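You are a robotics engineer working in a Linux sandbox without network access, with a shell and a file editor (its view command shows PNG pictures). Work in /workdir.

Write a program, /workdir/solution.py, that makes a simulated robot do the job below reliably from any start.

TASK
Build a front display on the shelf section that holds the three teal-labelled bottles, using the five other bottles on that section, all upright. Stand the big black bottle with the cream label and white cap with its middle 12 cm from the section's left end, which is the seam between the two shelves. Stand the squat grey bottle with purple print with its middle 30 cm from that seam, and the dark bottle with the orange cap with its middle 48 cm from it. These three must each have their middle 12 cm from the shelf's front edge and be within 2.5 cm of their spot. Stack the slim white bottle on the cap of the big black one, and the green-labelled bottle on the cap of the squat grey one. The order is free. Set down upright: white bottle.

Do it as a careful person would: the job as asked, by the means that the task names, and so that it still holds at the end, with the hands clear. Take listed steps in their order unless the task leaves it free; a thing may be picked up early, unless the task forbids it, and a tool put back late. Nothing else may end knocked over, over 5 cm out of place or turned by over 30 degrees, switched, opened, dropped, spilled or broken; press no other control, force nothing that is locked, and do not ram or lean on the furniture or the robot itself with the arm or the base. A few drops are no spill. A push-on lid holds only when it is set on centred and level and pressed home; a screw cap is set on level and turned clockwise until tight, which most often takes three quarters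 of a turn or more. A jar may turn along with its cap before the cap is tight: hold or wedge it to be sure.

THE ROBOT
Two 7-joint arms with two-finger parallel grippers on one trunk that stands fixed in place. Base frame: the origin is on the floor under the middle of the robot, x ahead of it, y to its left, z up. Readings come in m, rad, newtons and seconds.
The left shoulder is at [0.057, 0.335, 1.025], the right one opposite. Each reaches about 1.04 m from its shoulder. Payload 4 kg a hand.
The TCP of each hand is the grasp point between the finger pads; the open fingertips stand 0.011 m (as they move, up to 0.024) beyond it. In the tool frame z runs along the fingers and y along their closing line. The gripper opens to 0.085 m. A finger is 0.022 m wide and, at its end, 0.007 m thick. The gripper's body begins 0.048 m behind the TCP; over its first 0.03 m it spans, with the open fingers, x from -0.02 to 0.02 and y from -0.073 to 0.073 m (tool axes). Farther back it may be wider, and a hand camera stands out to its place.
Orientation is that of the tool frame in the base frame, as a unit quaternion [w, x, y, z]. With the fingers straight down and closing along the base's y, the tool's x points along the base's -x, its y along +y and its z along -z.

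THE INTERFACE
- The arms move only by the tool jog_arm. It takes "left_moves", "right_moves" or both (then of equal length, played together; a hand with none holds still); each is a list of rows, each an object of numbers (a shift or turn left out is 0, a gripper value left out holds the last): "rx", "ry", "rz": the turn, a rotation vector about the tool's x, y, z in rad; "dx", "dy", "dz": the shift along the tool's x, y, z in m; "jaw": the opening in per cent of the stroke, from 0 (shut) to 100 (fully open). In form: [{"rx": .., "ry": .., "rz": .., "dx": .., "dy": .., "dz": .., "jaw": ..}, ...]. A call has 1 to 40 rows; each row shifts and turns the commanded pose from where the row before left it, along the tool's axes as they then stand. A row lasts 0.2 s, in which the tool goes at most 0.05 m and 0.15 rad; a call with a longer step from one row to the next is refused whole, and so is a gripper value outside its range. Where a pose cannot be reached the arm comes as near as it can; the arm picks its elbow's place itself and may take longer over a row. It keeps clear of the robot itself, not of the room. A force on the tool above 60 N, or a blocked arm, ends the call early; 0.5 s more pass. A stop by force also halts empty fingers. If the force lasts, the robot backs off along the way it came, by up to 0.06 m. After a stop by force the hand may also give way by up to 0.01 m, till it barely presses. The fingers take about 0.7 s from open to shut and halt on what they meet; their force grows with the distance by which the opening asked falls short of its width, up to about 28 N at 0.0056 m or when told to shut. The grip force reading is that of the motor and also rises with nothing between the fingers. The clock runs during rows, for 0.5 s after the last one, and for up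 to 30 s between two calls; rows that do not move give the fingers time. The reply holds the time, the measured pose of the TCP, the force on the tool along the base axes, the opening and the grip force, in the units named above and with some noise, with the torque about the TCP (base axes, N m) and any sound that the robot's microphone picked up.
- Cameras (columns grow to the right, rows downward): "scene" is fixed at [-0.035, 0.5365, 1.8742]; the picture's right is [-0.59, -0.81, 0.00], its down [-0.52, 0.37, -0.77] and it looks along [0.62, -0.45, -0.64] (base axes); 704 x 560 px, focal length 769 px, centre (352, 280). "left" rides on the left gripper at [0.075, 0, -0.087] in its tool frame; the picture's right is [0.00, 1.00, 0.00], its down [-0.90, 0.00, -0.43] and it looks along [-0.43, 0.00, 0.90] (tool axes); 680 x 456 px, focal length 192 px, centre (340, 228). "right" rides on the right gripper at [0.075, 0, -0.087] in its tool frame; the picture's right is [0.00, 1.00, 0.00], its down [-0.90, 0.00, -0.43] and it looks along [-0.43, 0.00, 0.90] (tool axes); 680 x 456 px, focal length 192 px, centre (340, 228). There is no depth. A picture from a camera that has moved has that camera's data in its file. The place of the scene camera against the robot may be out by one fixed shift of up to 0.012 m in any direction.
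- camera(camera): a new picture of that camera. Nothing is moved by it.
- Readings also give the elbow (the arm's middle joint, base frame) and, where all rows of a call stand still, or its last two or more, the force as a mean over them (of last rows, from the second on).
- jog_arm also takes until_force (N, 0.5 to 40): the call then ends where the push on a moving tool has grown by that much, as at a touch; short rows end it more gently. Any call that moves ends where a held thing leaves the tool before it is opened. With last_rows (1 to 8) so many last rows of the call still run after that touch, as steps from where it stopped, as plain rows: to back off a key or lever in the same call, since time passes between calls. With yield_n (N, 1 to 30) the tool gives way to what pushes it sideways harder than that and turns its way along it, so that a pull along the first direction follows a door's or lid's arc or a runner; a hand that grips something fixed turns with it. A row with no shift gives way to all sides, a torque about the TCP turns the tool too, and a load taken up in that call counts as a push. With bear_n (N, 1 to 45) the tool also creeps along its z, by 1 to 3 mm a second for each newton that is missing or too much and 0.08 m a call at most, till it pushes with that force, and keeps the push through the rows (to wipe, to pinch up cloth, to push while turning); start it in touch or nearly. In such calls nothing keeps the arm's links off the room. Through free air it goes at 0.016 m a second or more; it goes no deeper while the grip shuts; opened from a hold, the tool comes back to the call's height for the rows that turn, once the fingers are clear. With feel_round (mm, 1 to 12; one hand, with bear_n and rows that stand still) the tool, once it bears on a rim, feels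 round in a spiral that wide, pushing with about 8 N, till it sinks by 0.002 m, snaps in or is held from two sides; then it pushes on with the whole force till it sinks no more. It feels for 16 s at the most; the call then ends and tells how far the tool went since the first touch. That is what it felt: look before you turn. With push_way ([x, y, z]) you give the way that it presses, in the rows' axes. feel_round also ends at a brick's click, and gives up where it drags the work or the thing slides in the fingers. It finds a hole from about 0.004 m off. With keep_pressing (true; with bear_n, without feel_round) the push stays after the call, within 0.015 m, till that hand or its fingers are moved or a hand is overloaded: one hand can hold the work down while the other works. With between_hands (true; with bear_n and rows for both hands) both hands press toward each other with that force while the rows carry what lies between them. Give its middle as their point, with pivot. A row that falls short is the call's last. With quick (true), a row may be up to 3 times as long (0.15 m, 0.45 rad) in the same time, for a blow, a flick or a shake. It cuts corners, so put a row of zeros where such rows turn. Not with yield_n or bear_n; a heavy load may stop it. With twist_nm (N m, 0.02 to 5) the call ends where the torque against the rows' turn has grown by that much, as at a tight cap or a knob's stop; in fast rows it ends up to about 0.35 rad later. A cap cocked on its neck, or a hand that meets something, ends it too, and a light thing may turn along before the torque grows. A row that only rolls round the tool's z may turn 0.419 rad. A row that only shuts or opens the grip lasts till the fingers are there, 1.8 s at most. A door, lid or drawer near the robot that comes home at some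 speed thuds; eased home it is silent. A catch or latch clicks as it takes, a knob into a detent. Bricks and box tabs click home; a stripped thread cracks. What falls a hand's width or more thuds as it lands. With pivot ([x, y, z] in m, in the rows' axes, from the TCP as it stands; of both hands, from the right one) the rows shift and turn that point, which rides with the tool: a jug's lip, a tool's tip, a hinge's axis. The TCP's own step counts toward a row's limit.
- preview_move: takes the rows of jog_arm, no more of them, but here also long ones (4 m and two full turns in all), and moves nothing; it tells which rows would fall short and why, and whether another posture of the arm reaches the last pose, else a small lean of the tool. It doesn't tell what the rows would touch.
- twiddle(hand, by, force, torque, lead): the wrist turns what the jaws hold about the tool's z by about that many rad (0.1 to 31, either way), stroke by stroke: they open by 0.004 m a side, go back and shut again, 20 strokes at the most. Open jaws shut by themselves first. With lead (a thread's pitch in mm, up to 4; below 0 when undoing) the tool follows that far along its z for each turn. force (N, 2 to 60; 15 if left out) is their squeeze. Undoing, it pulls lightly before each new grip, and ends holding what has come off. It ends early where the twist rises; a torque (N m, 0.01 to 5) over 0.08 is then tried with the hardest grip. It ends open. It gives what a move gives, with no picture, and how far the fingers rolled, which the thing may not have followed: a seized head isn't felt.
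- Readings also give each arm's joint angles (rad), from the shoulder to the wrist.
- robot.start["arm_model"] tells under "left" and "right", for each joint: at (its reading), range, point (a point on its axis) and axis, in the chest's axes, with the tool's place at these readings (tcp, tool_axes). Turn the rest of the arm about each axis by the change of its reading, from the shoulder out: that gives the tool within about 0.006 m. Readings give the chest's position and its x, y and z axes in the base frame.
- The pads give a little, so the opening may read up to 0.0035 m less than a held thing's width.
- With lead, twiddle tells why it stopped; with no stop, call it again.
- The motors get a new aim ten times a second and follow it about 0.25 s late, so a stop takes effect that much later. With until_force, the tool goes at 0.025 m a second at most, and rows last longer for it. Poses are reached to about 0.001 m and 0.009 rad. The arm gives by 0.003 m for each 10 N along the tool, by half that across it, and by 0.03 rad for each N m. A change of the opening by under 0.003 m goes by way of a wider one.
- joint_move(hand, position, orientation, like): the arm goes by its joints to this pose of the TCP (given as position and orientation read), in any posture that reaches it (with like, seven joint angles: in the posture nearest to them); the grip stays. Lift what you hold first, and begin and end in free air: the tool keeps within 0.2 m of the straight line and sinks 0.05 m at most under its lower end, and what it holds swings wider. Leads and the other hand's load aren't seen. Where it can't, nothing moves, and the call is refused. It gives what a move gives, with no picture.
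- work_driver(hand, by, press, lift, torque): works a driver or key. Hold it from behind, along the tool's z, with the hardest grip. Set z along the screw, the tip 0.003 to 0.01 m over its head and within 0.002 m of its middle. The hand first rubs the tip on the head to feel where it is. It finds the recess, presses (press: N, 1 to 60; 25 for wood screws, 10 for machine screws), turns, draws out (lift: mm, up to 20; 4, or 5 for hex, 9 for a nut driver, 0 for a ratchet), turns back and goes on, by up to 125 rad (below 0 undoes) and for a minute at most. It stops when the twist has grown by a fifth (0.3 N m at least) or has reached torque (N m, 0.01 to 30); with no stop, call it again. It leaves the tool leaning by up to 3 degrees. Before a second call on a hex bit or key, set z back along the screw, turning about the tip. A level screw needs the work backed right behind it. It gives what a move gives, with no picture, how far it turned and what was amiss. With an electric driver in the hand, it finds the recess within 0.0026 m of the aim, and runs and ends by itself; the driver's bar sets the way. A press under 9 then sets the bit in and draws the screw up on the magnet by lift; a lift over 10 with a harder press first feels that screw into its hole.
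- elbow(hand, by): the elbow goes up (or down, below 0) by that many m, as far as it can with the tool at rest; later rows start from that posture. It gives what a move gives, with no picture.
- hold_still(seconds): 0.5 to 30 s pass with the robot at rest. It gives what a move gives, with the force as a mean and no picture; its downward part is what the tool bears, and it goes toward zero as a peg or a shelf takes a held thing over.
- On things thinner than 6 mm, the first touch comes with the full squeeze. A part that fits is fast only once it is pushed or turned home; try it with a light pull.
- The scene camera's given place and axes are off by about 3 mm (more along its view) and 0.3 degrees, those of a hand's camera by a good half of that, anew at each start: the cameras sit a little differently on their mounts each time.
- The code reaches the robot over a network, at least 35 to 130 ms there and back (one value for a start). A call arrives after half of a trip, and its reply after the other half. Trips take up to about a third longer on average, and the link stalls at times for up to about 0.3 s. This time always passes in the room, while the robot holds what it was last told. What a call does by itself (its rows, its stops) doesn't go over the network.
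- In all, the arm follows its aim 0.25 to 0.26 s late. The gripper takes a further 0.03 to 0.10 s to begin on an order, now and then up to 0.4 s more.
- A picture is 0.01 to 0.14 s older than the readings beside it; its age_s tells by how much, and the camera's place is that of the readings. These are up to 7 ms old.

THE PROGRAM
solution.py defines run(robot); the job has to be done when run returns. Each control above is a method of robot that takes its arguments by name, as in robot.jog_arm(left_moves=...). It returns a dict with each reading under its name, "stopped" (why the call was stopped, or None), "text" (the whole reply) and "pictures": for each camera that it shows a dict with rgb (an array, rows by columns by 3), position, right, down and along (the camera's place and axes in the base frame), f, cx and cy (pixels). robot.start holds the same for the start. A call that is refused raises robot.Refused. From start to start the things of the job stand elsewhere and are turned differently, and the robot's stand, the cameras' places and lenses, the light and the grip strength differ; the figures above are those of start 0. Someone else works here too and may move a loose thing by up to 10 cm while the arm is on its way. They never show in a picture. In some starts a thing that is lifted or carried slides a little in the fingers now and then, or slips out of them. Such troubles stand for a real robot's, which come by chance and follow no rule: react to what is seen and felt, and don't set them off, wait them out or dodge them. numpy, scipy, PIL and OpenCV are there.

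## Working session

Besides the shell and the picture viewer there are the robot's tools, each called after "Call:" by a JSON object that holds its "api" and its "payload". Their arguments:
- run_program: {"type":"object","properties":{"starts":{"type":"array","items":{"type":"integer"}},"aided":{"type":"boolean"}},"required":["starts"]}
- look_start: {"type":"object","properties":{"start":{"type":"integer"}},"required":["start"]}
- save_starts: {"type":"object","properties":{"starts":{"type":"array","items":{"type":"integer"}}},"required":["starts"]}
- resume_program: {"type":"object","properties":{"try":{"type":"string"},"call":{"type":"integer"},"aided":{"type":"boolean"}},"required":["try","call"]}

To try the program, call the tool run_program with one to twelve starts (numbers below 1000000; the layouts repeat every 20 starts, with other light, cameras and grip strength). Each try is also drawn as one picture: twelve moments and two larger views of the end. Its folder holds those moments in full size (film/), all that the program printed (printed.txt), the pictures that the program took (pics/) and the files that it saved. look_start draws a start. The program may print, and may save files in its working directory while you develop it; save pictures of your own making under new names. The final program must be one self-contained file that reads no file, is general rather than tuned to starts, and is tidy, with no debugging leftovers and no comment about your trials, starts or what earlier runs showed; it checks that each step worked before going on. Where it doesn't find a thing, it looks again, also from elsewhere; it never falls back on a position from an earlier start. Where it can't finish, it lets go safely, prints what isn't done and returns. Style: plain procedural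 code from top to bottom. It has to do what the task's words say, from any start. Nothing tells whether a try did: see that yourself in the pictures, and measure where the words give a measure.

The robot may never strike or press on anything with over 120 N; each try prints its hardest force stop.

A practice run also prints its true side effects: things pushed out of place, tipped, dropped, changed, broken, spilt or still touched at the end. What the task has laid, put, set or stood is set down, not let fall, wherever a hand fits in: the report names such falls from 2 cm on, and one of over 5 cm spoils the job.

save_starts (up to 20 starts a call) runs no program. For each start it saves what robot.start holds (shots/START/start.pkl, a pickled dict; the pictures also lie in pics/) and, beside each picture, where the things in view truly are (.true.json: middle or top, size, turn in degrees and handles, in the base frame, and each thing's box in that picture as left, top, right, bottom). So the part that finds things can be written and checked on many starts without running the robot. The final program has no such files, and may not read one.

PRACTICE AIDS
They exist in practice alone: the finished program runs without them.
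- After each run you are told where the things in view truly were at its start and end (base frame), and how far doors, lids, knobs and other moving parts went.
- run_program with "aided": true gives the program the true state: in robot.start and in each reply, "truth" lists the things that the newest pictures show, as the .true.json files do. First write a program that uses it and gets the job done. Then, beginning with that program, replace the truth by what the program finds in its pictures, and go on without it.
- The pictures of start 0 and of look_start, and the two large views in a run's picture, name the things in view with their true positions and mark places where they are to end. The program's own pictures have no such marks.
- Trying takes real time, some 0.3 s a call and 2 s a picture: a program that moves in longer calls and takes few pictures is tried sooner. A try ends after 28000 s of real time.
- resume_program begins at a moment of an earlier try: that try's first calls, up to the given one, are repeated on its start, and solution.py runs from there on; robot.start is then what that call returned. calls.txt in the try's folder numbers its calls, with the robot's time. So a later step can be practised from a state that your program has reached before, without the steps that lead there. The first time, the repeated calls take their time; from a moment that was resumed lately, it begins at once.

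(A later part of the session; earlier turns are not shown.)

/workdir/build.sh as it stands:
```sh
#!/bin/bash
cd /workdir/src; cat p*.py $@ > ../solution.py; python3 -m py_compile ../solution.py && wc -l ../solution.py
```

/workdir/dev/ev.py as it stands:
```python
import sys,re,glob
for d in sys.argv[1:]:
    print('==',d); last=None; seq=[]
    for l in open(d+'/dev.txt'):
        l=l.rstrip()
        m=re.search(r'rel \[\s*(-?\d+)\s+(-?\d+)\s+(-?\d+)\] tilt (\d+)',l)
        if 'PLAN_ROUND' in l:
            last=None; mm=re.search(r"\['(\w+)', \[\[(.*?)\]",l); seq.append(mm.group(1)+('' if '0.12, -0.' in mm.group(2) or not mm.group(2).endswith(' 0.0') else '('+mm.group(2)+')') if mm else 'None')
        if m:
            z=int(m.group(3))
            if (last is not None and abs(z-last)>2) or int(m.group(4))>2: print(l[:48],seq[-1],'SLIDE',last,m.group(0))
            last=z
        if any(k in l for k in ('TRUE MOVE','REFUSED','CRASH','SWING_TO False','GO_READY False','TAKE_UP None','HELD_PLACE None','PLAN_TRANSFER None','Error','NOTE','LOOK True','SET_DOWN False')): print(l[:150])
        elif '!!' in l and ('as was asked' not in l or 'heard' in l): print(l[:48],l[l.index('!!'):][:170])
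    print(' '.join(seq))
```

Call:
{"api": "run_program", "payload": {"starts": [2000,2001,2002,2003,2004,2005,2006,2007,2008,2009], "aided": false}}

```text
start 2000: the program ran to its end; ended at 450 s after 267 calls; force stops 0; side effects: none; picture: runs/011_start2000/film.png
truly, at the start (base frame, m): collagen bottle middle [0.823, 0.307, 0.987], turned -98.0 degrees; right bay main shelf top [0.71, -0.121, 0.93], turned -90.0 degrees; zinc bottle middle [0.82, -0.29, 0.972], turned -100.0 degrees; lutein bottle middle [0.77, 0.21, 0.979], turned -90.0 degrees; calcium bottle middle [0.815, 0.138, 0.976], turned 49.0 degrees; spirulina bottle middle [0.79, 0.02, 0.974], turned -90.0 degrees; price card middle [0.602, -0.105, 0.93], turned -92.0 degrees; price card middle [0.597, 0.542, 0.93], turned -92.0 degrees; price card middle [0.595, -0.31, 0.93], turned -88.0 degrees; price card middle [0.593, 0.08, 0.93], turned -89.0 degrees
truly, at the end (base frame, m): collagen bottle middle [0.677, 0.231, 0.987], turned -92.0 degrees; right bay main shelf top [0.71, -0.121, 0.93], turned -90.0 degrees; zinc bottle middle [0.68, 0.052, 0.972], turned -100.0 degrees; lutein bottle middle [0.678, -0.129, 0.979], turned -90.0 degrees; calcium bottle middle [0.678, 0.231, 1.093], turned 49.0 degrees; spirulina bottle middle [0.679, 0.051, 1.062], turned -65.0 degrees; bottle cap middle [0.678, 0.231, 1.133], turned 49.0 degrees; price card middle [0.585, 0.288, 0.93], turned -82.0 degrees; price card middle [0.595, -0.31, 0.93], turned -88.0 degrees; bottle cap middle [0.677, 0.231, 1.036], turned -92.0 degrees; price card middle [0.597, 0.542, 0.93], turned -92.0 degrees
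The display is built.

start 2001: the program ran to its end; ended at 425 s after 243 calls; force stops 0; side effects: none; picture: runs/011_start2001/film.png
truly, at the start (base frame, m): collagen bottle middle [0.761, 0.37, 0.987], turned 169.0 degrees; right bay main shelf top [0.66, -0.071, 0.93], turned -90.0 degrees; zinc bottle middle [0.77, -0.24, 0.972], turned -100.0 degrees; lutein bottle middle [0.706, 0.184, 0.979], turned -22.0 degrees; calcium bottle middle [0.782, 0.164, 0.976], turned -68.0 degrees; spirulina bottle middle [0.74, 0.07, 0.974], turned -90.0 degrees; price card middle [0.552, -0.055, 0.93], turned -92.0 degrees; price card middle [0.545, -0.26, 0.93], turned -88.0 degrees; price card middle [0.547, 0.592, 0.93], turned -92.0 degrees; bottle cap middle [0.721, -0.03, 1.017], turned -115.0 degrees; bottle cap middle [0.673, 0.628, 1.032], turned -95.0 degrees; price card middle [0.543, 0.13, 0.93], turned -89.0 degrees
truly, at the end (base frame, m): collagen bottle middle [0.629, 0.282, 0.987], turned 169.0 degrees; right bay main shelf top [0.66, -0.071, 0.93], turned -90.0 degrees; zinc bottle middle [0.63, 0.101, 0.972], turned -100.0 degrees; lutein bottle middle [0.631, -0.079, 0.979], turned -27.0 degrees; calcium bottle middle [0.629, 0.282, 1.093], turned -68.0 degrees; spirulina bottle middle [0.63, 0.102, 1.062], turned -90.0 degrees; bottle cap middle [0.629, 0.282, 1.133], turned -68.0 degrees; price card middle [0.535, 0.338, 0.93], turned -82.0 degrees; bottle cap middle [0.629, 0.282, 1.036], turned 169.0 degrees; price card middle [0.545, -0.26, 0.93], turned -88.0 degrees; price card middle [0.547, 0.592, 0.93], turned -92.0 degrees; bottle cap middle [0.63, 0.102, 1.101], turned -90.0 degrees; price card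 middle [0.543, 0.13, 0.93], turned -89.0 degrees
The display is built.

start 2002: the program ran to its end; ended at 491 s after 249 calls; force stops 0; side effects: none; picture: runs/011_start2002/film.png
truly, at the start (base frame, m): collagen bottle middle [0.673, 0.457, 0.987], turned -98.0 degrees; right bay main shelf top [0.56, 0.03, 0.93], turned -90.0 degrees; zinc bottle middle [0.67, -0.14, 0.972], turned -100.0 degrees; lutein bottle middle [0.617, 0.318, 0.979], turned 114.0 degrees; calcium bottle middle [0.655, 0.234, 0.976], turned -92.0 degrees; spirulina bottle middle [0.64, 0.17, 0.974], turned -90.0 degrees; price card middle [0.435, 0.438, 0.93], turned -82.0 degrees; price card middle [0.443, 0.231, 0.93], turned -89.0 degrees; bottle cap middle [0.617, 0.318, 1.024], turned 114.0 degrees; price card middle [0.445, -0.16, 0.93], turned -88.0 degrees; bottle cap middle [0.655, 0.234, 1.016], turned -92.0 degrees; bottle cap middle [0.64, 0.17, 1.013], turned -90.0 degrees; bottle cap middle [0.67, -0.14, 1.009], turned -100.0 degrees; bottle cap middle [0.673, 0.457, 1.036], turned -98.0 degrees; price card middle [0.452, 0.045, 0.93], turned -92.0 degrees; bottle cap middle [0.621, 0.07, 1.017], turned -115.0 degrees
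truly, at the end (base frame, m): collagen bottle middle [0.529, 0.382, 0.987], turned -134.0 degrees; right bay main shelf top [0.56, 0.03, 0.93], turned -90.0 degrees; zinc bottle middle [0.529, 0.2, 0.972], turned -88.0 degrees; lutein bottle middle [0.531, 0.021, 0.979], turned 126.0 degrees; calcium bottle middle [0.529, 0.382, 1.093], turned -80.0 degrees; spirulina bottle middle [0.529, 0.2, 1.062], turned 5.0 degrees; bottle cap middle [0.529, 0.382, 1.133], turned -80.0 degrees; bottle cap middle [0.529, 0.382, 1.036], turned -134.0 degrees; bottle cap middle [0.529, 0.2, 1.101], turned 5.0 degrees; price card middle [0.435, 0.438, 0.93], turned -82.0 degrees; bottle cap middle [0.529, 0.2, 1.009], turned -88.0 degrees; price card middle [0.443, 0.231, 0.93], turned -89.0 degrees; price card middle [0.445, -0.16, 0.93], turned -88.0 degrees; price card middle [0.446, 0.692, 0.93], turned -92.0 degrees; bottle cap middle [0.625, 0.668, 1.032], turned -90.0 degrees
The display is built.

start 2003: the program ran to its end; ended at 438 s after 250 calls; force stops 0; side effects: none; picture: runs/011_start2003/film.png
truly, at the start (base frame, m): collagen bottle middle [0.723, 0.407, 0.987], turned -98.0 degrees; right bay main shelf top [0.61, -0.021, 0.93], turned -90.0 degrees; zinc bottle middle [0.72, -0.19, 0.972], turned -100.0 degrees; lutein bottle middle [0.67, 0.31, 0.979], turned -90.0 degrees; calcium bottle middle [0.718, 0.201, 0.976], turned 142.0 degrees; spirulina bottle middle [0.69, 0.12, 0.974], turned -90.0 degrees; price card middle [0.502, -0.005, 0.93], turned -92.0 degrees; price card middle [0.495, -0.21, 0.93], turned -88.0 degrees; bottle cap middle [0.671, 0.02, 1.017], turned -115.0 degrees; price card middle [0.493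, 0.18, 0.93], turned -89.0 degrees; price card middle [0.497, 0.642, 0.93], turned -92.0 degrees; bottle cap middle [0.714, -0.025, 1.017], turned -90.0 degrees; fish oil bottle middle [0.671, 0.02, 0.975], turned -115.0 degrees; bottle cap middle [0.69, 0.12, 1.013], turned -90.0 degrees; bottle cap middle [0.727, 0.034, 1.017], turned -95.0 degrees; bottle cap middle [0.623, 0.678, 1.032], turned -95.0 degrees
truly, at the end (base frame, m): collagen bottle middle [0.579, 0.33, 0.987], turned -74.0 degrees; right bay main shelf top [0.61, -0.021, 0.93], turned -90.0 degrees; zinc bottle middle [0.579, 0.15, 0.972], turned -94.0 degrees; lutein bottle middle [0.579, -0.03, 0.979], turned -102.0 degrees; calcium bottle middle [0.579, 0.332, 1.093], turned 153.0 degrees; spirulina bottle middle [0.578, 0.151, 1.062], turned -114.0 degrees; bottle cap middle [0.579, 0.332, 1.133], turned 153.0 degrees; bottle cap middle [0.579, 0.33, 1.036], turned -74.0 degrees; price card middle [0.485, 0.388, 0.93], turned -82.0 degrees; bottle cap middle [0.578, 0.151, 1.101], turned -114.0 degrees; price card middle [0.495, -0.21, 0.93], turned -88.0 degrees; price card middle [0.493, 0.18, 0.93], turned -89.0 degrees; bottle cap middle [0.579, 0.15, 1.009], turned -94.0 degrees; price card middle [0.497, 0.642, 0.93], turned -92.0 degrees
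The display is built.

start 2004: the program ran to its end; ended at 461 s after 263 calls; force stops 0; side effects: none; picture: runs/011_start2004/film.png
truly, at the start (base frame, m): collagen bottle middle [0.823, 0.307, 0.987], turned -98.0 degrees; right bay main shelf top [0.71, -0.121, 0.93], turned -90.0 degrees; zinc bottle middle [0.82, -0.29, 0.972], turned -100.0 degrees; lutein bottle middle [0.776, 0.213, 0.979], turned 97.0 degrees; calcium bottle middle [0.832, 0.114, 0.976], turned -68.0 degrees; spirulina bottle middle [0.79, 0.02, 0.974], turned -90.0 degrees; price card middle [0.602, -0.105, 0.93], turned -92.0 degrees; price card middle [0.593, 0.08, 0.93], turned -89.0 degrees; price card middle [0.585, 0.288, 0.93], turned -82.0 degrees; price card middle [0.595, -0.31, 0.93], turned -88.0 degrees
truly, at the end (base frame, m): collagen bottle middle [0.68, 0.228, 0.987], turned -98.0 degrees; right bay main shelf top [0.71, -0.121, 0.93], turned -90.0 degrees; zinc bottle middle [0.682, 0.048, 0.972], turned -101.0 degrees; lutein bottle middle [0.681, -0.131, 0.979], turned 84.0 degrees; calcium bottle middle [0.678, 0.224, 1.093], turned -66.0 degrees; spirulina bottle middle [0.684, 0.046, 1.062], turned -75.0 degrees; price card middle [0.585, 0.288, 0.93], turned -82.0 degrees; bottle cap middle [0.678, 0.224, 1.133], turned -66.0 degrees; price card middle [0.595, -0.31, 0.93], turned -88.0 degrees; price card middle [0.597, 0.542, 0.93], turned -92.0 degrees; bottle cap middle [0.68, 0.228, 1.036], turned -98.0 degrees
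The display is built.

start 2005: the program ran to its end; ended at 423 s after 239 calls; force stops 0; side effects: none; picture: runs/011_start2005/film.png
truly, at the start (base frame, m): collagen bottle middle [0.823, 0.357, 0.987], turned -98.0 degrees; right bay main shelf top [0.71, -0.071, 0.93], turned -90.0 degrees; zinc bottle middle [0.82, -0.24, 0.972], turned -100.0 degrees; lutein bottle middle [0.769, 0.272, 0.979], turned 151.0 degrees; calcium bottle middle [0.832, 0.164, 0.976], turned -68.0 degrees; spirulina bottle middle [0.79, 0.07, 0.974], turned -90.0 degrees; price card middle [0.602, -0.055, 0.93], turned -92.0 degrees; price card middle [0.595, -0.26, 0.93], turned -88.0 degrees; price card middle [0.597, 0.592, 0.93], turned -92.0 degrees
truly, at the end (base frame, m): collagen bottle middle [0.677, 0.279, 0.987], turned -91.0 degrees; right bay main shelf top [0.71, -0.071, 0.93], turned -90.0 degrees; zinc bottle middle [0.679, 0.1, 0.972], turned -100.0 degrees; lutein bottle middle [0.68, -0.081, 0.979], turned 145.0 degrees; calcium bottle middle [0.675, 0.28, 1.093], turned -68.0 degrees; spirulina bottle middle [0.678, 0.1, 1.062], turned -84.0 degrees; bottle cap middle [0.675, 0.28, 1.133], turned -68.0 degrees; price card middle [0.585, 0.338, 0.93], turned -82.0 degrees; bottle cap middle [0.677, 0.279, 1.036], turned -91.0 degrees; price card middle [0.595, -0.26, 0.93], turned -88.0 degrees; price card middle [0.597, 0.592, 0.93], turned -92.0 degrees
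The display is built.

start 2006: the program ran to its end; ended at 414 s after 239 calls; force stops 0; side effects: none; picture: runs/011_start2006/film.png
truly, at the start (base frame, m): collagen bottle middle [0.873, 0.257, 0.987], turned -98.0 degrees; right bay main shelf top [0.76, -0.171, 0.93], turned -90.0 degrees; zinc bottle middle [0.87, -0.34, 0.972], turned -100.0 degrees; lutein bottle middle [0.812, 0.172, 0.979], turned -178.0 degrees; calcium bottle middle [0.871, 0.05, 0.976], turned -115.0 degrees; spirulina bottle middle [0.84, -0.03, 0.974], turned -90.0 degrees; price card middle [0.652, -0.155, 0.93], turned -92.0 degrees; price card middle [0.635, 0.238, 0.93], turned -82.0 degrees; price card middle [0.643, 0.03, 0.93], turned -89.0 degrees
truly, at the end (base frame, m): collagen bottle middle [0.73, 0.179, 0.987], turned -98.0 degrees; right bay main shelf top [0.76, -0.171, 0.93], turned -90.0 degrees; zinc bottle middle [0.73, -0.001, 0.972], turned -103.0 degrees; lutein bottle middle [0.731, -0.181, 0.979], turned -174.0 degrees; calcium bottle middle [0.732, 0.177, 1.093], turned -115.0 degrees; spirulina bottle middle [0.731, -0.003, 1.062], turned -70.0 degrees; price card middle [0.645, -0.36, 0.93], turned -88.0 degrees; price card middle [0.647, 0.492, 0.93], turned -92.0 degrees; price card middle [0.635, 0.238, 0.93], turned -82.0 degrees
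The display is built.

start 2007: the program ran to its end; ended at 406 s after 235 calls; force stops 0; side effects: none; picture: runs/011_start2007/film.png
truly, at the start (base frame, m): collagen bottle middle [0.873, 0.257, 0.987], turned -98.0 degrees; right bay main shelf top [0.76, -0.171, 0.93], turned -90.0 degrees; zinc bottle middle [0.87, -0.34, 0.972], turned -100.0 degrees; lutein bottle middle [0.822, 0.135, 0.979], turned -143.0 degrees; calcium bottle middle [0.867, 0.049, 0.976], turned -176.0 degrees; spirulina bottle middle [0.84, -0.03, 0.974], turned -90.0 degrees; price card middle [0.635, 0.238, 0.93], turned -82.0 degrees; price card middle [0.652, -0.155, 0.93], turned -92.0 degrees; price card middle [0.643, 0.03, 0.93], turned -89.0 degrees
truly, at the end (base frame, m): collagen bottle middle [0.729, 0.181, 0.987], turned -98.0 degrees; right bay main shelf top [0.76, -0.171, 0.93], turned -90.0 degrees; zinc bottle middle [0.729, 0.002, 0.972], turned -100.0 degrees; lutein bottle middle [0.73, -0.179, 0.979], turned -142.0 degrees; calcium bottle middle [0.729, 0.183, 1.093], turned -175.0 degrees; spirulina bottle middle [0.729, 0.004, 1.062], turned -66.0 degrees; price card middle [0.645, -0.36, 0.93], turned -88.0 degrees; price card middle [0.647, 0.492, 0.93], turned -92.0 degrees; price card middle [0.635, 0.238, 0.93], turned -82.0 degrees
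The display is built.

start 2008: the program ran to its end; ended at 439 s after 249 calls; force stops 0; side effects: none; picture: runs/011_start2008/film.png
truly, at the start (base frame, m): collagen bottle middle [0.723, 0.507, 0.987], turned -98.0 degrees; right bay main shelf top [0.61, 0.079, 0.93], turned -90.0 degrees; zinc bottle middle [0.72, -0.09, 0.972], turned -100.0 degrees; lutein bottle middle [0.675, 0.394, 0.979], turned -148.0 degrees; calcium bottle middle [0.707, 0.317, 0.976], turned 6.0 degrees; spirulina bottle middle [0.69, 0.22, 0.974], turned -90.0 degrees; price card middle [0.495, -0.11, 0.93], turned -88.0 degrees; price card middle [0.502, 0.095, 0.93], turned -92.0 degrees; bottle cap middle [0.671, 0.12, 1.017], turned -115.0 degrees; bottle cap middle [0.72, -0.09, 1.009], turned -100.0 degrees; bottle cap middle [0.714, 0.075, 1.017], turned -90.0 degrees; price card middle [0.497, 0.742, 0.93], turned -92.0 degrees; fish oil bottle middle [0.671, 0.12, 0.975], turned -115.0 degrees; price card middle [0.485, 0.488, 0.93], turned -82.0 degrees; fish oil bottle middle [0.714, 0.075, 0.975], turned -90.0 degrees; bottle cap middle [0.727, 0.134, 1.017], turned -95.0 degrees
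truly, at the end (base frame, m): collagen bottle middle [0.578, 0.431, 0.987], turned -123.0 degrees; right bay main shelf top [0.61, 0.079, 0.93], turned -90.0 degrees; zinc bottle middle [0.577, 0.25, 0.972], turned -82.0 degrees; lutein bottle middle [0.578, 0.07, 0.979], turned -106.0 degrees; calcium bottle middle [0.578, 0.433, 1.093], turned 19.0 degrees; spirulina bottle middle [0.579, 0.252, 1.062], turned -61.0 degrees; bottle cap middle [0.578, 0.433, 1.133], turned 19.0 degrees; bottle cap middle [0.579, 0.252, 1.101], turned -61.0 degrees; bottle cap middle [0.578, 0.431, 1.036], turned -123.0 degrees; price card middle [0.485, 0.488, 0.93], turned -82.0 degrees; price card middle [0.493, 0.28, 0.93], turned -89.0 degrees; bottle cap middle [0.577, 0.25, 1.009], turned -82.0 degrees; price card middle [0.495, -0.11, 0.93], turned -88.0 degrees; price card middle [0.502, 0.095, 0.93], turned -92.0 degrees; bottle cap middle [0.578, 0.07, 1.024], turned -106.0 degrees
The display is built.

start 2009: the program ran to its end; ended at 413 s after 230 calls; force stops 0; side effects: none; picture: runs/011_start2009/film.png
truly, at the start (base frame, m): collagen bottle middle [0.873, 0.257, 0.987], turned -98.0 degrees; right bay main shelf top [0.76, -0.171, 0.93], turned -90.0 degrees; zinc bottle middle [0.87, -0.34, 0.972], turned -100.0 degrees; lutein bottle middle [0.812, 0.166, 0.979], turned -111.0 degrees; calcium bottle middle [0.861, 0.038, 0.976], turned -26.0 degrees; spirulina bottle middle [0.84, -0.03, 0.974], turned -90.0 degrees; price card middle [0.652, -0.155, 0.93], turned -92.0 degrees; price card middle [0.635, 0.238, 0.93], turned -82.0 degrees; price card middle [0.643, 0.03, 0.93], turned -89.0 degrees
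truly, at the end (base frame, m): collagen bottle middle [0.73, 0.18, 0.987], turned -98.0 degrees; right bay main shelf top [0.76, -0.171, 0.93], turned -90.0 degrees; zinc bottle middle [0.73, 0.0, 0.972], turned -101.0 degrees; lutein bottle middle [0.728, -0.181, 0.979], turned -113.0 degrees; calcium bottle middle [0.729, 0.182, 1.093], turned -26.0 degrees; spirulina bottle middle [0.728, 0.0, 1.062], turned -89.0 degrees; price card middle [0.645, -0.36, 0.93], turned -88.0 degrees; price card middle [0.647, 0.492, 0.93], turned -92.0 degrees; price card middle [0.635, 0.238, 0.93], turned -82.0 degrees
The display is built.
```

```bash
cd /workdir && mkdir -p keep && cp solution.py keep/v011.py && cp -r src keep/src011 && ls runs/011_start2002 && head -c 1500 runs/011_start2002/calls.txt
```

```text
calls.txt
film
film.png
pics
printed.txt
solution.py
1 1.8 s jog_arm
2 9.7 s joint_move
3 12.5 s jog_arm
4 21.2 s joint_move
5 21.4 s camera
6 21.6 s camera
7 24.9 s joint_move
8 25.1 s camera
9 28.8 s joint_move
10 28.9 s camera
11 31.9 s joint_move
12 32.1 s camera
13 35.3 s joint_move
14 38.3 s joint_move
15 41.1 s joint_move
16 43.9 s joint_move
17 44.0 s camera
18 47.8 s joint_move
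19 51.7 s joint_move
20 65.8 s joint_move
21 69.2 s joint_move
22 72.9 s joint_move
23 74.1 s jog_arm
24 74.2 s camera
25 76.7 s jog_arm
26 76.9 s camera
27 79.2 s jog_arm
28 79.3 s camera
29 82.1 s jog_arm
30 82.2 s camera
31 83.9 s jog_arm
32 84.0 s camera
33 86.1 s jog_arm
34 86.2 s camera
35 89.9 s jog_arm
36 90.0 s camera
37 92.8 s jog_arm
38 92.9 s camera
39 95.7 s jog_arm
40 95.8 s camera
41 98.6 s jog_arm
42 98.7 s camera
43 100.3 s jog_arm
44 102.9 s jog_arm
45 103.0 s camera
46 105.8 s jog_arm
47 105.9 s camera
48 109.3 s joint_move
49 113.3 s joint_move
50 119.1 s joint_move
51 121.9 s joint_move
52 124.5 s joint_move
53 127.2 s joint_move
54 128.5 s jog_arm
55 128.6 s camera
56 130.8 s jog_arm
57 131.0 s camera
58 133.3 s jog_arm
59 133.4 s camera
60 136.1 s jog_arm
61 136.2 s camera
62 137.7 s jog_arm
63 137.8 s camera
64 140.0 s jog_arm
65 140.1 s camera
66 144.5 s jog_arm
67 144.7 s camera
68 147.4 s jog_arm
69 147.6 s camera
70 150.3 s jog_arm
71 150.4 s camera
72 153.2 s jog_arm
73 153.3 s camera
74 154.7 s jog_arm
75 157.3 s jog_arm
76 157.4 s camera
77 159.9 s jog_arm
78 160.0 s camera
79 162.8 s joint_move
80 166.3 s joint_mo
```

View /workdir/runs/011_start2002/film.png

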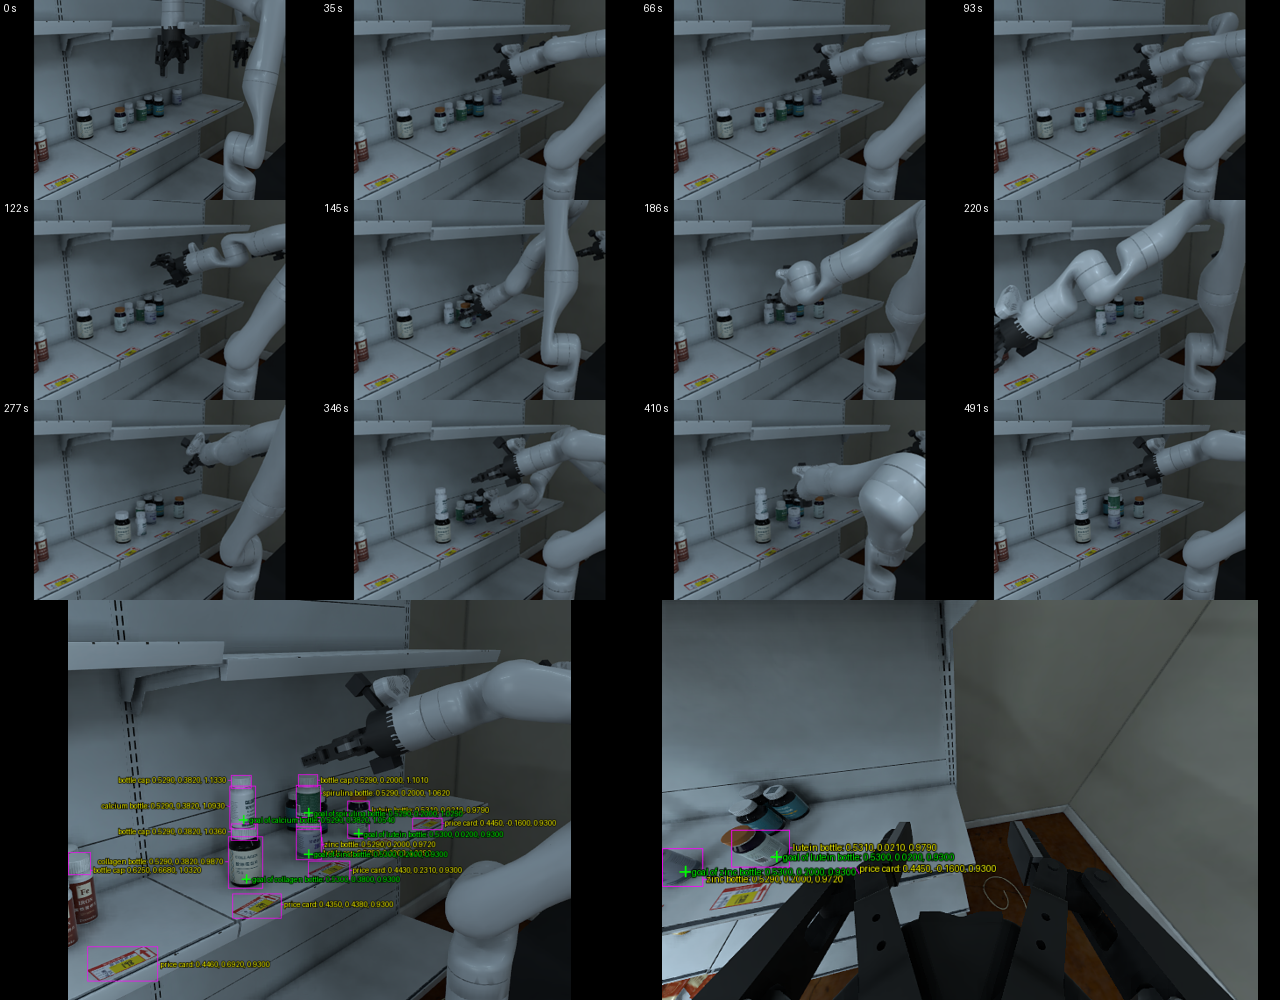

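```bash
cd /workdir && ./build.sh hooks.py
```

```text
1488 ../solution.py
```

Call:
{"api": "run_program", "payload": {"starts": [30010,30111,30212,30313,30414,30515,30616,30717,30818,30919,31002,31109], "aided": true}}

```text
start 30010: the program ran to its end; ended at 402 s after 230 calls; force stops 0; side effects: none; picture: runs/012_start30010/film.png
truly, at the start (base frame, m): collagen bottle middle [0.873, 0.257, 0.987], turned -98.0 degrees; right bay main shelf top [0.76, -0.171, 0.93], turned -90.0 degrees; zinc bottle middle [0.87, -0.34, 0.972], turned -100.0 degrees; lutein bottle middle [0.812, 0.164, 0.979], turned -128.0 degrees; calcium bottle middle [0.866, 0.079, 0.976], turned -90.0 degrees; spirulina bottle middle [0.84, -0.03, 0.974], turned -90.0 degrees; price card middle [0.652, -0.155, 0.93], turned -92.0 degrees; price card middle [0.635, 0.238, 0.93], turned -82.0 degrees; price card middle [0.643, 0.03, 0.93], turned -89.0 degrees
truly, at the end (base frame, m): collagen bottle middle [0.73, 0.181, 0.987], turned -98.0 degrees; right bay main shelf top [0.76, -0.171, 0.93], turned -90.0 degrees; zinc bottle middle [0.731, 0.001, 0.972], turned -100.0 degrees; lutein bottle middle [0.73, -0.179, 0.979], turned -129.0 degrees; calcium bottle middle [0.73, 0.181, 1.093], turned -90.0 degrees; spirulina bottle middle [0.731, 0.0, 1.062], turned -90.0 degrees; price card middle [0.645, -0.36, 0.93], turned -88.0 degrees; price card middle [0.647, 0.492, 0.93], turned -92.0 degrees; price card middle [0.635, 0.238, 0.93], turned -82.0 degrees
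The display is built.

start 30111: the program ran to its end; ended at 393 s after 231 calls; force stops 0; side effects: none; picture: runs/012_start30111/film.png
truly, at the start (base frame, m): collagen bottle middle [0.912, 0.403, 0.987], turned 66.0 degrees; right bay main shelf top [0.81, -0.021, 0.93], turned -90.0 degrees; zinc bottle middle [0.92, -0.19, 0.972], turned -100.0 degrees; lutein bottle middle [0.87, 0.31, 0.979], turned -90.0 degrees; calcium bottle middle [0.916, 0.209, 0.976], turned -157.0 degrees; spirulina bottle middle [0.89, 0.12, 0.974], turned -90.0 degrees
truly, at the end (base frame, m): collagen bottle middle [0.781, 0.33, 0.987], turned 66.0 degrees; right bay main shelf top [0.81, -0.021, 0.93], turned -90.0 degrees; zinc bottle middle [0.78, 0.15, 0.972], turned -88.0 degrees; lutein bottle middle [0.781, -0.031, 0.979], turned -111.0 degrees; calcium bottle middle [0.78, 0.328, 1.093], turned -155.0 degrees; spirulina bottle middle [0.781, 0.149, 1.062], turned -72.0 degrees
The display is built.

start 30212: the program ran to its end; ended at 460 s after 253 calls; force stops 0; side effects: none; picture: runs/012_start30212/film.png
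truly, at the start (base frame, m): collagen bottle middle [0.673, 0.357, 0.987], turned -98.0 degrees; right bay main shelf top [0.56, -0.07, 0.93], turned -90.0 degrees; zinc bottle middle [0.67, -0.24, 0.972], turned -100.0 degrees; lutein bottle middle [0.62, 0.26, 0.979], turned -90.0 degrees; calcium bottle middle [0.662, 0.18, 0.976], turned -68.0 degrees; spirulina bottle middle [0.64, 0.07, 0.974], turned -90.0 degrees; price card middle [0.445, -0.26, 0.93], turned -88.0 degrees; price card middle [0.452, -0.055, 0.93], turned -92.0 degrees; bottle cap middle [0.67, -0.24, 1.009], turned -100.0 degrees; price card middle [0.435, 0.338, 0.93], turned -82.0 degrees; price card middle [0.443, 0.131, 0.93], turned -89.0 degrees; bottle cap middle [0.664, -0.075, 1.017], turned -90.0 degrees; fish oil bottle middle [0.664, -0.075, 0.975], turned -90.0 degrees; bottle cap middle [0.62, 0.26, 1.024], turned -90.0 degrees; bottle cap middle [0.677, -0.016, 1.017], turned -95.0 degrees; fish oil bottle middle [0.677, -0.016, 0.975], turned -95.0 degrees
truly, at the end (base frame, m): collagen bottle middle [0.534, 0.281, 0.987], turned -75.0 degrees; right bay main shelf top [0.56, -0.07, 0.93], turned -90.0 degrees; zinc bottle middle [0.53, 0.099, 0.972], turned -100.0 degrees; lutein bottle middle [0.53, -0.081, 0.979], turned -102.0 degrees; calcium bottle middle [0.534, 0.279, 1.093], turned -68.0 degrees; spirulina bottle middle [0.532, 0.098, 1.062], turned -114.0 degrees; bottle cap middle [0.534, 0.279, 1.133], turned -68.0 degrees; bottle cap middle [0.534, 0.281, 1.036], turned -75.0 degrees; price card middle [0.435, 0.338, 0.93], turned -82.0 degrees; price card middle [0.445, -0.26, 0.93], turned -88.0 degrees; bottle cap middle [0.532, 0.098, 1.101],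 turned -114.0 degrees; price card middle [0.446, 0.592, 0.93], turned -92.0 degrees; bottle cap middle [0.573, 0.628, 1.032], turned -95.0 degrees; bottle cap middle [0.625, 0.568, 1.032], turned -90.0 degrees; price card middle [0.443, 0.131, 0.93], turned -89.0 degrees; bottle cap middle [0.53, 0.099, 1.009], turned -100.0 degrees
The display is built.

start 30313: the program ran to its end; ended at 428 s after 254 calls; force stops 0; side effects: none; picture: runs/012_start30313/film.png
truly, at the start (base frame, m): collagen bottle middle [0.865, 0.262, 0.987], turned 98.0 degrees; right bay main shelf top [0.76, -0.171, 0.93], turned -90.0 degrees; zinc bottle middle [0.87, -0.34, 0.972], turned -100.0 degrees; lutein bottle middle [0.82, 0.16, 0.979], turned -90.0 degrees; calcium bottle middle [0.865, 0.041, 0.976], turned -23.0 degrees; spirulina bottle middle [0.84, -0.03, 0.974], turned -90.0 degrees; price card middle [0.652, -0.155, 0.93], turned -92.0 degrees; price card middle [0.643, 0.03, 0.93], turned -89.0 degrees; price card middle [0.647, 0.492, 0.93], turned -92.0 degrees
truly, at the end (base frame, m): collagen bottle middle [0.73, 0.179, 0.987], turned 98.0 degrees; right bay main shelf top [0.76, -0.171, 0.93], turned -90.0 degrees; zinc bottle middle [0.73, 0.0, 0.972], turned -102.0 degrees; lutein bottle middle [0.73, -0.18, 0.979], turned -90.0 degrees; calcium bottle middle [0.73, 0.18, 1.093], turned -23.0 degrees; spirulina bottle middle [0.729, 0.0, 1.062], turned -66.0 degrees; price card middle [0.645, -0.36, 0.93], turned -88.0 degrees; price card middle [0.647, 0.492, 0.93], turned -92.0 degrees; price card middle [0.635, 0.238, 0.93], turned -82.0 degrees
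The display is built.

start 30414: the program ran to its end; ended at 404 s after 238 calls; force stops 0; side effects: none; picture: runs/012_start30414/film.png
truly, at the start (base frame, m): collagen bottle middle [0.823, 0.285, 0.987], turned 0.0 degrees; right bay main shelf top [0.71, -0.121, 0.93], turned -90.0 degrees; zinc bottle middle [0.82, -0.29, 0.972], turned -100.0 degrees; lutein bottle middle [0.76, 0.18, 0.979], turned 53.0 degrees; calcium bottle middle [0.813, 0.099, 0.976], turned -105.0 degrees; spirulina bottle middle [0.79, 0.02, 0.974], turned -90.0 degrees; price card middle [0.602, -0.105, 0.93], turned -92.0 degrees; price card middle [0.595, -0.31, 0.93], turned -88.0 degrees; price card middle [0.597, 0.542, 0.93], turned -92.0 degrees
truly, at the end (base frame, m): collagen bottle middle [0.679, 0.232, 0.987], turned 6.0 degrees; right bay main shelf top [0.71, -0.121, 0.93], turned -90.0 degrees; zinc bottle middle [0.679, 0.051, 0.972], turned -100.0 degrees; lutein bottle middle [0.68, -0.129, 0.979], turned 47.0 degrees; calcium bottle middle [0.679, 0.231, 1.093], turned -105.0 degrees; spirulina bottle middle [0.679, 0.05, 1.062], turned -89.0 degrees; bottle cap middle [0.679, 0.231, 1.133], turned -105.0 degrees; price card middle [0.585, 0.288, 0.93], turned -82.0 degrees; price card middle [0.595, -0.31, 0.93], turned -88.0 degrees; bottle cap middle [0.679, 0.232, 1.036], turned 6.0 degrees; price card middle [0.597, 0.542, 0.93], turned -92.0 degrees
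The display is built.

start 30515: the program ran to its end; ended at 439 s after 242 calls; force stops 0; side effects: none; picture: runs/012_start30515/film.png
truly, at the start (base frame, m): collagen bottle middle [0.773, 0.357, 0.987], turned -98.0 degrees; right bay main shelf top [0.66, -0.071, 0.93], turned -90.0 degrees; zinc bottle middle [0.77, -0.24, 0.972], turned -100.0 degrees; lutein bottle middle [0.706, 0.198, 0.979], turned -94.0 degrees; calcium bottle middle [0.782, 0.164, 0.976], turned -68.0 degrees; spirulina bottle middle [0.74, 0.07, 0.974], turned -90.0 degrees; price card middle [0.552, -0.055, 0.93], turned -92.0 degrees; price card middle [0.543, 0.13, 0.93], turned -89.0 degrees; price card middle [0.545, -0.26, 0.93], turned -88.0 degrees; price card middle [0.535, 0.338, 0.93], turned -82.0 degrees; bottle cap middle [0.721, -0.03, 1.017], turned -115.0 degrees; bottle cap middle [0.706, 0.198, 1.024], turned -94.0 degrees; fish oil bottle middle [0.721, -0.03, 0.975], turned -115.0 degrees
truly, at the end (base frame, m): collagen bottle middle [0.627, 0.279, 0.987], turned -97.0 degrees; right bay main shelf top [0.66, -0.071, 0.93], turned -90.0 degrees; zinc bottle middle [0.629, 0.1, 0.972], turned -99.0 degrees; lutein bottle middle [0.628, -0.079, 0.979], turned -103.0 degrees; calcium bottle middle [0.627, 0.28, 1.093], turned -68.0 degrees; spirulina bottle middle [0.628, 0.101, 1.062], turned -92.0 degrees; bottle cap middle [0.627, 0.28, 1.133], turned -68.0 degrees; price card middle [0.535, 0.338, 0.93], turned -82.0 degrees; bottle cap middle [0.627, 0.279, 1.036], turned -97.0 degrees; price card middle [0.545, -0.26, 0.93], turned -88.0 degrees; price card middle [0.547, 0.592, 0.93], turned -92.0 degrees; bottle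 cap middle [0.628, 0.101, 1.101], turned -92.0 degrees; price card middle [0.543, 0.13, 0.93], turned -89.0 degrees
The display is built.

start 30616: the program ran to its end; ended at 399 s after 235 calls; force stops 0; side effects: none; picture: runs/012_start30616/film.png
truly, at the start (base frame, m): collagen bottle middle [0.858, 0.261, 0.987], turned -176.0 degrees; right bay main shelf top [0.76, -0.171, 0.93], turned -90.0 degrees; zinc bottle middle [0.87, -0.34, 0.972], turned -100.0 degrees; lutein bottle middle [0.839, 0.138, 0.979], turned -85.0 degrees; calcium bottle middle [0.858, 0.058, 0.976], turned -115.0 degrees; spirulina bottle middle [0.84, -0.03, 0.974], turned -90.0 degrees; price card middle [0.652, -0.155, 0.93], turned -92.0 degrees; price card middle [0.635, 0.238, 0.93], turned -82.0 degrees; price card middle [0.643, 0.03, 0.93], turned -89.0 degrees
truly, at the end (base frame, m): collagen bottle middle [0.729, 0.181, 0.987], turned -176.0 degrees; right bay main shelf top [0.76, -0.171, 0.93], turned -90.0 degrees; zinc bottle middle [0.729, 0.001, 0.972], turned -100.0 degrees; lutein bottle middle [0.729, -0.179, 0.979], turned -85.0 degrees; calcium bottle middle [0.727, 0.182, 1.093], turned -115.0 degrees; spirulina bottle middle [0.729, 0.001, 1.062], turned -66.0 degrees; price card middle [0.645, -0.36, 0.93], turned -88.0 degrees; price card middle [0.647, 0.492, 0.93], turned -92.0 degrees; price card middle [0.635, 0.238, 0.93], turned -82.0 degrees
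The display is built.

start 30717: the program ran to its end; ended at 466 s after 280 calls; force stops 0; side effects: none; picture: runs/012_start30717/film.png
truly, at the start (base frame, m): collagen bottle middle [0.873, 0.257, 0.987], turned -98.0 degrees; right bay main shelf top [0.76, -0.171, 0.93], turned -90.0 degrees; zinc bottle middle [0.87, -0.34, 0.972], turned -100.0 degrees; lutein bottle middle [0.833, 0.159, 0.979], turned 6.0 degrees; calcium bottle middle [0.869, 0.082, 0.976], turned -82.0 degrees; spirulina bottle middle [0.84, -0.03, 0.974], turned -90.0 degrees; price card middle [0.652, -0.155, 0.93], turned -92.0 degrees; price card middle [0.635, 0.238, 0.93], turned -82.0 degrees; price card middle [0.643, 0.03, 0.93], turned -89.0 degrees
truly, at the end (base frame, m): collagen bottle middle [0.73, 0.18, 0.987], turned -99.0 degrees; right bay main shelf top [0.76, -0.171, 0.93], turned -90.0 degrees; zinc bottle middle [0.73, 0.0, 0.972], turned -93.0 degrees; lutein bottle middle [0.729, -0.181, 0.979], turned 7.0 degrees; calcium bottle middle [0.73, 0.182, 1.093], turned -82.0 degrees; spirulina bottle middle [0.73, 0.001, 1.062], turned -86.0 degrees; price card middle [0.645, -0.36, 0.93], turned -88.0 degrees; price card middle [0.647, 0.492, 0.93], turned -92.0 degrees; price card middle [0.635, 0.238, 0.93], turned -82.0 degrees
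The display is built.

start 30818: the program ran to its end; ended at 405 s after 234 calls; force stops 0; side effects: none; picture: runs/012_start30818/film.png
truly, at the start (base frame, m): collagen bottle middle [0.873, 0.257, 0.987], turned -98.0 degrees; right bay main shelf top [0.76, -0.171, 0.93], turned -90.0 degrees; zinc bottle middle [0.87, -0.34, 0.972], turned -100.0 degrees; lutein bottle middle [0.82, 0.16, 0.979], turned -90.0 degrees; calcium bottle middle [0.862, 0.057, 0.976], turned -71.0 degrees; spirulina bottle middle [0.84, -0.03, 0.974], turned -90.0 degrees; price card middle [0.652, -0.155, 0.93], turned -92.0 degrees; price card middle [0.643, 0.03, 0.93], turned -89.0 degrees; price card middle [0.647, 0.492, 0.93], turned -92.0 degrees
truly, at the end (base frame, m): collagen bottle middle [0.729, 0.18, 0.987], turned -98.0 degrees; right bay main shelf top [0.76, -0.171, 0.93], turned -90.0 degrees; zinc bottle middle [0.729, 0.0, 0.972], turned -100.0 degrees; lutein bottle middle [0.728, -0.18, 0.979], turned -91.0 degrees; calcium bottle middle [0.73, 0.18, 1.093], turned -71.0 degrees; spirulina bottle middle [0.729, 0.0, 1.062], turned -69.0 degrees; price card middle [0.645, -0.36, 0.93], turned -88.0 degrees; price card middle [0.647, 0.492, 0.93], turned -92.0 degrees; price card middle [0.635, 0.238, 0.93], turned -82.0 degrees
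The display is built.

start 30919: the program ran to its end; ended at 447 s after 250 calls; force stops 0; side effects: none; picture: runs/012_start30919/film.png
truly, at the start (base frame, m): collagen bottle middle [0.773, 0.257, 0.987], turned -98.0 degrees; right bay main shelf top [0.66, -0.171, 0.93], turned -90.0 degrees; zinc bottle middle [0.77, -0.34, 0.972], turned -100.0 degrees; lutein bottle middle [0.72, 0.16, 0.979], turned -90.0 degrees; calcium bottle middle [0.779, 0.088, 0.976], turned 0.0 degrees; spirulina bottle middle [0.74, -0.03, 0.974], turned -90.0 degrees; price card middle [0.552, -0.155, 0.93], turned -92.0 degrees; price card middle [0.547, 0.492, 0.93], turned -92.0 degrees; bottle cap middle [0.673, 0.528, 1.032], turned -95.0 degrees; price card middle [0.545, -0.36, 0.93], turned -88.0 degrees; price card middle [0.543, 0.03, 0.93], turned -89.0 degrees; price card middle [0.547, 0.732, 0.93], turned -89.0 degrees; iron bottle middle [0.673, 0.528, 0.985], turned -95.0 degrees
truly, at the end (base frame, m): collagen bottle middle [0.628, 0.179, 0.987], turned -86.0 degrees; right bay main shelf top [0.66, -0.171, 0.93], turned -90.0 degrees; zinc bottle middle [0.629, 0.0, 0.972], turned -100.0 degrees; lutein bottle middle [0.632, -0.179, 0.979], turned -89.0 degrees; calcium bottle middle [0.628, 0.181, 1.093], turned 0.0 degrees; spirulina bottle middle [0.627, 0.0, 1.062], turned -81.0 degrees; price card middle [0.545, -0.36, 0.93], turned -88.0 degrees; bottle cap middle [0.628, 0.181, 1.133], turned 0.0 degrees; price card middle [0.547, 0.492, 0.93], turned -92.0 degrees; price card middle [0.535, 0.238, 0.93], turned -82.0 degrees; bottle cap middle [0.628, 0.179, 1.036], turned -86.0 degrees; bottle cap middle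 [0.632, -0.179, 1.024], turned -89.0 degrees; bottle cap middle [0.673, 0.528, 1.032], turned -95.0 degrees; price card middle [0.552, -0.155, 0.93], turned -92.0 degrees; iron bottle middle [0.673, 0.528, 0.985], turned -95.0 degrees; bottle cap middle [0.725, 0.468, 1.032], turned -90.0 degrees
The display is built.

start 31002: the program ran to its end; ended at 481 s after 247 calls; force stops 0; side effects: none; picture: runs/012_start31002/film.png
truly, at the start (base frame, m): collagen bottle middle [0.673, 0.457, 0.987], turned -98.0 degrees; right bay main shelf top [0.56, 0.03, 0.93], turned -90.0 degrees; zinc bottle middle [0.67, -0.14, 0.972], turned -100.0 degrees; lutein bottle middle [0.617, 0.318, 0.979], turned 114.0 degrees; calcium bottle middle [0.655, 0.234, 0.976], turned -92.0 degrees; spirulina bottle middle [0.64, 0.17, 0.974], turned -90.0 degrees; price card middle [0.446, 0.692, 0.93], turned -92.0 degrees; price card middle [0.445, -0.16, 0.93], turned -88.0 degrees; bottle cap middle [0.573, 0.728, 1.032], turned -95.0 degrees; price card middle [0.435, 0.438, 0.93], turned -82.0 degrees; bottle cap middle [0.67, -0.14, 1.009], turned -100.0 degrees; iron bottle middle [0.573, 0.728, 0.985], turned -95.0 degrees; bottle cap middle [0.625, 0.668, 1.032], turned -90.0 degrees; bottle cap middle [0.625, 0.721, 1.032], turned -60.0 degrees
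truly, at the end (base frame, m): collagen bottle middle [0.528, 0.38, 0.987], turned -140.0 degrees; right bay main shelf top [0.56, 0.03, 0.93], turned -90.0 degrees; zinc bottle middle [0.528, 0.2, 0.972], turned -88.0 degrees; lutein bottle middle [0.529, 0.02, 0.979], turned 126.0 degrees; calcium bottle middle [0.528, 0.381, 1.093], turned -87.0 degrees; spirulina bottle middle [0.527, 0.201, 1.062], turned -48.0 degrees; bottle cap middle [0.527, 0.201, 1.101], turned -48.0 degrees; bottle cap middle [0.528, 0.381, 1.133], turned -87.0 degrees; bottle cap middle [0.528, 0.2, 1.009], turned -88.0 degrees; bottle cap middle [0.528, 0.38, 1.036], turned -140.0 degrees; price card middle [0.443, 0.231, 0.93], turned -89.0 degrees; price card middle [0.435, 0.438, 0.93], turned -82.0 degrees; bottle cap middle [0.529, 0.02, 1.024], turned 126.0 degrees; bottle cap middle [0.621, 0.07, 1.017], turned -115.0 degrees; price card middle [0.452, 0.045, 0.93], turned -92.0 degrees; fish oil bottle middle [0.621, 0.07, 0.975], turned -115.0 degrees
The display is built.

start 31109: the program ran to its end; ended at 487 s after 285 calls; force stops 0; side effects: none; picture: runs/012_start31109/film.png
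truly, at the start (base frame, m): collagen bottle middle [0.873, 0.257, 0.987], turned -98.0 degrees; right bay main shelf top [0.76, -0.171, 0.93], turned -90.0 degrees; zinc bottle middle [0.87, -0.34, 0.972], turned -100.0 degrees; lutein bottle middle [0.812, 0.166, 0.979], turned -111.0 degrees; calcium bottle middle [0.861, 0.038, 0.976], turned -26.0 degrees; spirulina bottle middle [0.84, -0.03, 0.974], turned -90.0 degrees; price card middle [0.635, 0.238, 0.93], turned -82.0 degrees; price card middle [0.652, -0.155, 0.93], turned -92.0 degrees; price card middle [0.643, 0.03, 0.93], turned -89.0 degrees
truly, at the end (base frame, m): collagen bottle middle [0.728, 0.18, 0.987], turned -98.0 degrees; right bay main shelf top [0.76, -0.171, 0.93], turned -90.0 degrees; zinc bottle middle [0.73, 0.0, 0.972], turned -100.0 degrees; lutein bottle middle [0.73, -0.18, 0.979], turned -110.0 degrees; calcium bottle middle [0.729, 0.179, 1.093], turned -26.0 degrees; spirulina bottle middle [0.731, -0.001, 1.062], turned -96.0 degrees; price card middle [0.645, -0.36, 0.93], turned -88.0 degrees; price card middle [0.647, 0.492, 0.93], turned -92.0 degrees; price card middle [0.635, 0.238, 0.93], turned -82.0 degrees
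The display is built.
```

```bash
cd /workdir && python3 dev/ev.py runs/012*
```

```text
== runs/012_start30010
orange(0.17, -0.51, 0.0) green(0.11, -0.75, 0.0) black white grey green orange None None
== runs/012_start30111
 132.4    jog_a l [ 0.103 -0.749  0.054] w 50.6  orange(0.11, -0.75, 0.0) SLIDE -50 rel [  5  -2 -54] tilt 1
green(0.17, -0.51, 0.0) orange(0.11, -0.75, 0.0) black white grey green orange None None
== runs/012_start30212
orange(0.17, -0.51, 0.0) green(0.23, -0.81, 0.0) black white grey green orange None None
== runs/012_start30313
 352.9    jog_a r [ 0.108 -0.66   0.067] w 50.6  orange SLIDE -49 rel [  3   0 -67] tilt 0
 352.9 NOTE slid 0.017
 352.9 SET_DOWN False cpu 1.1
green(0.17, -0.51, 0.0) orange(0.11, -0.75, 0.0) black white grey green orange orange None None
== runs/012_start30414
orange(0.17, -0.51, 0.0) green(0.23, -0.81, 0.0) black white grey green orange None None
== runs/012_start30515
 342.9    jog_a r [ 0.096 -0.481  0.063] w 51.2  green SLIDE -45 rel [  5   2 -48] tilt 0
 350.9    jog_a r [ 0.114 -0.299  0.178] w 51.2  green SLIDE -48 rel [  4   1 -52] tilt 1
 350.9 NOTE slid 0.008
orange(0.17, -0.51, 0.0) green(0.23, -0.81, 0.0) black white grey green orange None None
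== runs/012_start30616
green(0.17, -0.51, 0.0) orange(0.11, -0.75, 0.0) black white grey green orange None None
== runs/012_start30717
 138.2    jog_a r [ 0.129 -0.646  0.061] w 51.3  green(0.11, -0.75, 0.0) SLIDE -43 rel [  5  -1 -48] tilt 1
 138.2 NOTE slid 0.006
 264.6    jog_a r [ 0.255 -0.641  0.06 ] w 53.4  grey SLIDE -42 rel [  4   0 -45] tilt 2
 268.6    jog_a r [ 0.15  -0.617  0.062] w 53.4  grey SLIDE -45 rel [  5   0 -62] tilt 0
 268.6 NOTE slid 0.020
 268.6 SET_DOWN False cpu 1.0
 392.6    jog_a r [ 0.165 -0.511  0.066] w 50.8  orange SLIDE -47 rel [  8   2 -66] tilt 1
 392.6 NOTE slid 0.019
 392.6 SET_DOWN False cpu 0.0
orange(0.17, -0.51, 0.0) green(0.11, -0.75, 0.0) black white grey grey green orange orange None None
== runs/012_start30818
 325.9    jog_a r [ 0.114 -0.302  0.137] w 51.8  green SLIDE -44 rel [  4   1 -49] tilt 1
 325.9 NOTE slid 0.005
green(0.17, -0.51, 0.0) orange(0.11, -0.75, 0.0) black white grey green orange None None
== runs/012_start30919
 341.3    jog_a r [ 0.124 -0.599  0.063] w 51.2  green SLIDE -44 rel [  4   1 -51] tilt 1
 341.3 NOTE slid 0.008
orange(0.17, -0.51, 0.0) green(0.23, -0.81, 0.0) black white grey green orange None None
== runs/012_start31002
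 393.4 NOTE other posture [-1.41  1.37 -2.11  2.38  0.17  0.06  0.17]
grey(0.17, -0.33, 0.0) orange white(0.11, -0.21, 0.0) black white grey green None None
== runs/012_start31109
  80.6    jog_a r [ 0.163 -0.235  0.066] w 50.6  orange(0.17, -0.51, 0.0) SLIDE -49 rel [  5   2 -53] tilt 0
  88.3 NOTE slid 0.005
 130.2    jog_a r [ 0.224 -0.33   0.064] w 51.8  green(0.11, -0.75, 0.0) SLIDE -45 rel [  7  -1 -64] tilt 0
 130.2 NOTE slid 0.019
 130.2 SET_DOWN False cpu 0.0
 155.6 NOTE other posture [ 0.07 -0.75 -0.37  2.07 -0.29 -0.05  0.52]
 316.4 SET_DOWN False cpu 0.8
orange(0.17, -0.51, 0.0) green(0.11, -0.75, 0.0) green(0.11, -0.75, 0.0) black white grey grey green orange None None
```

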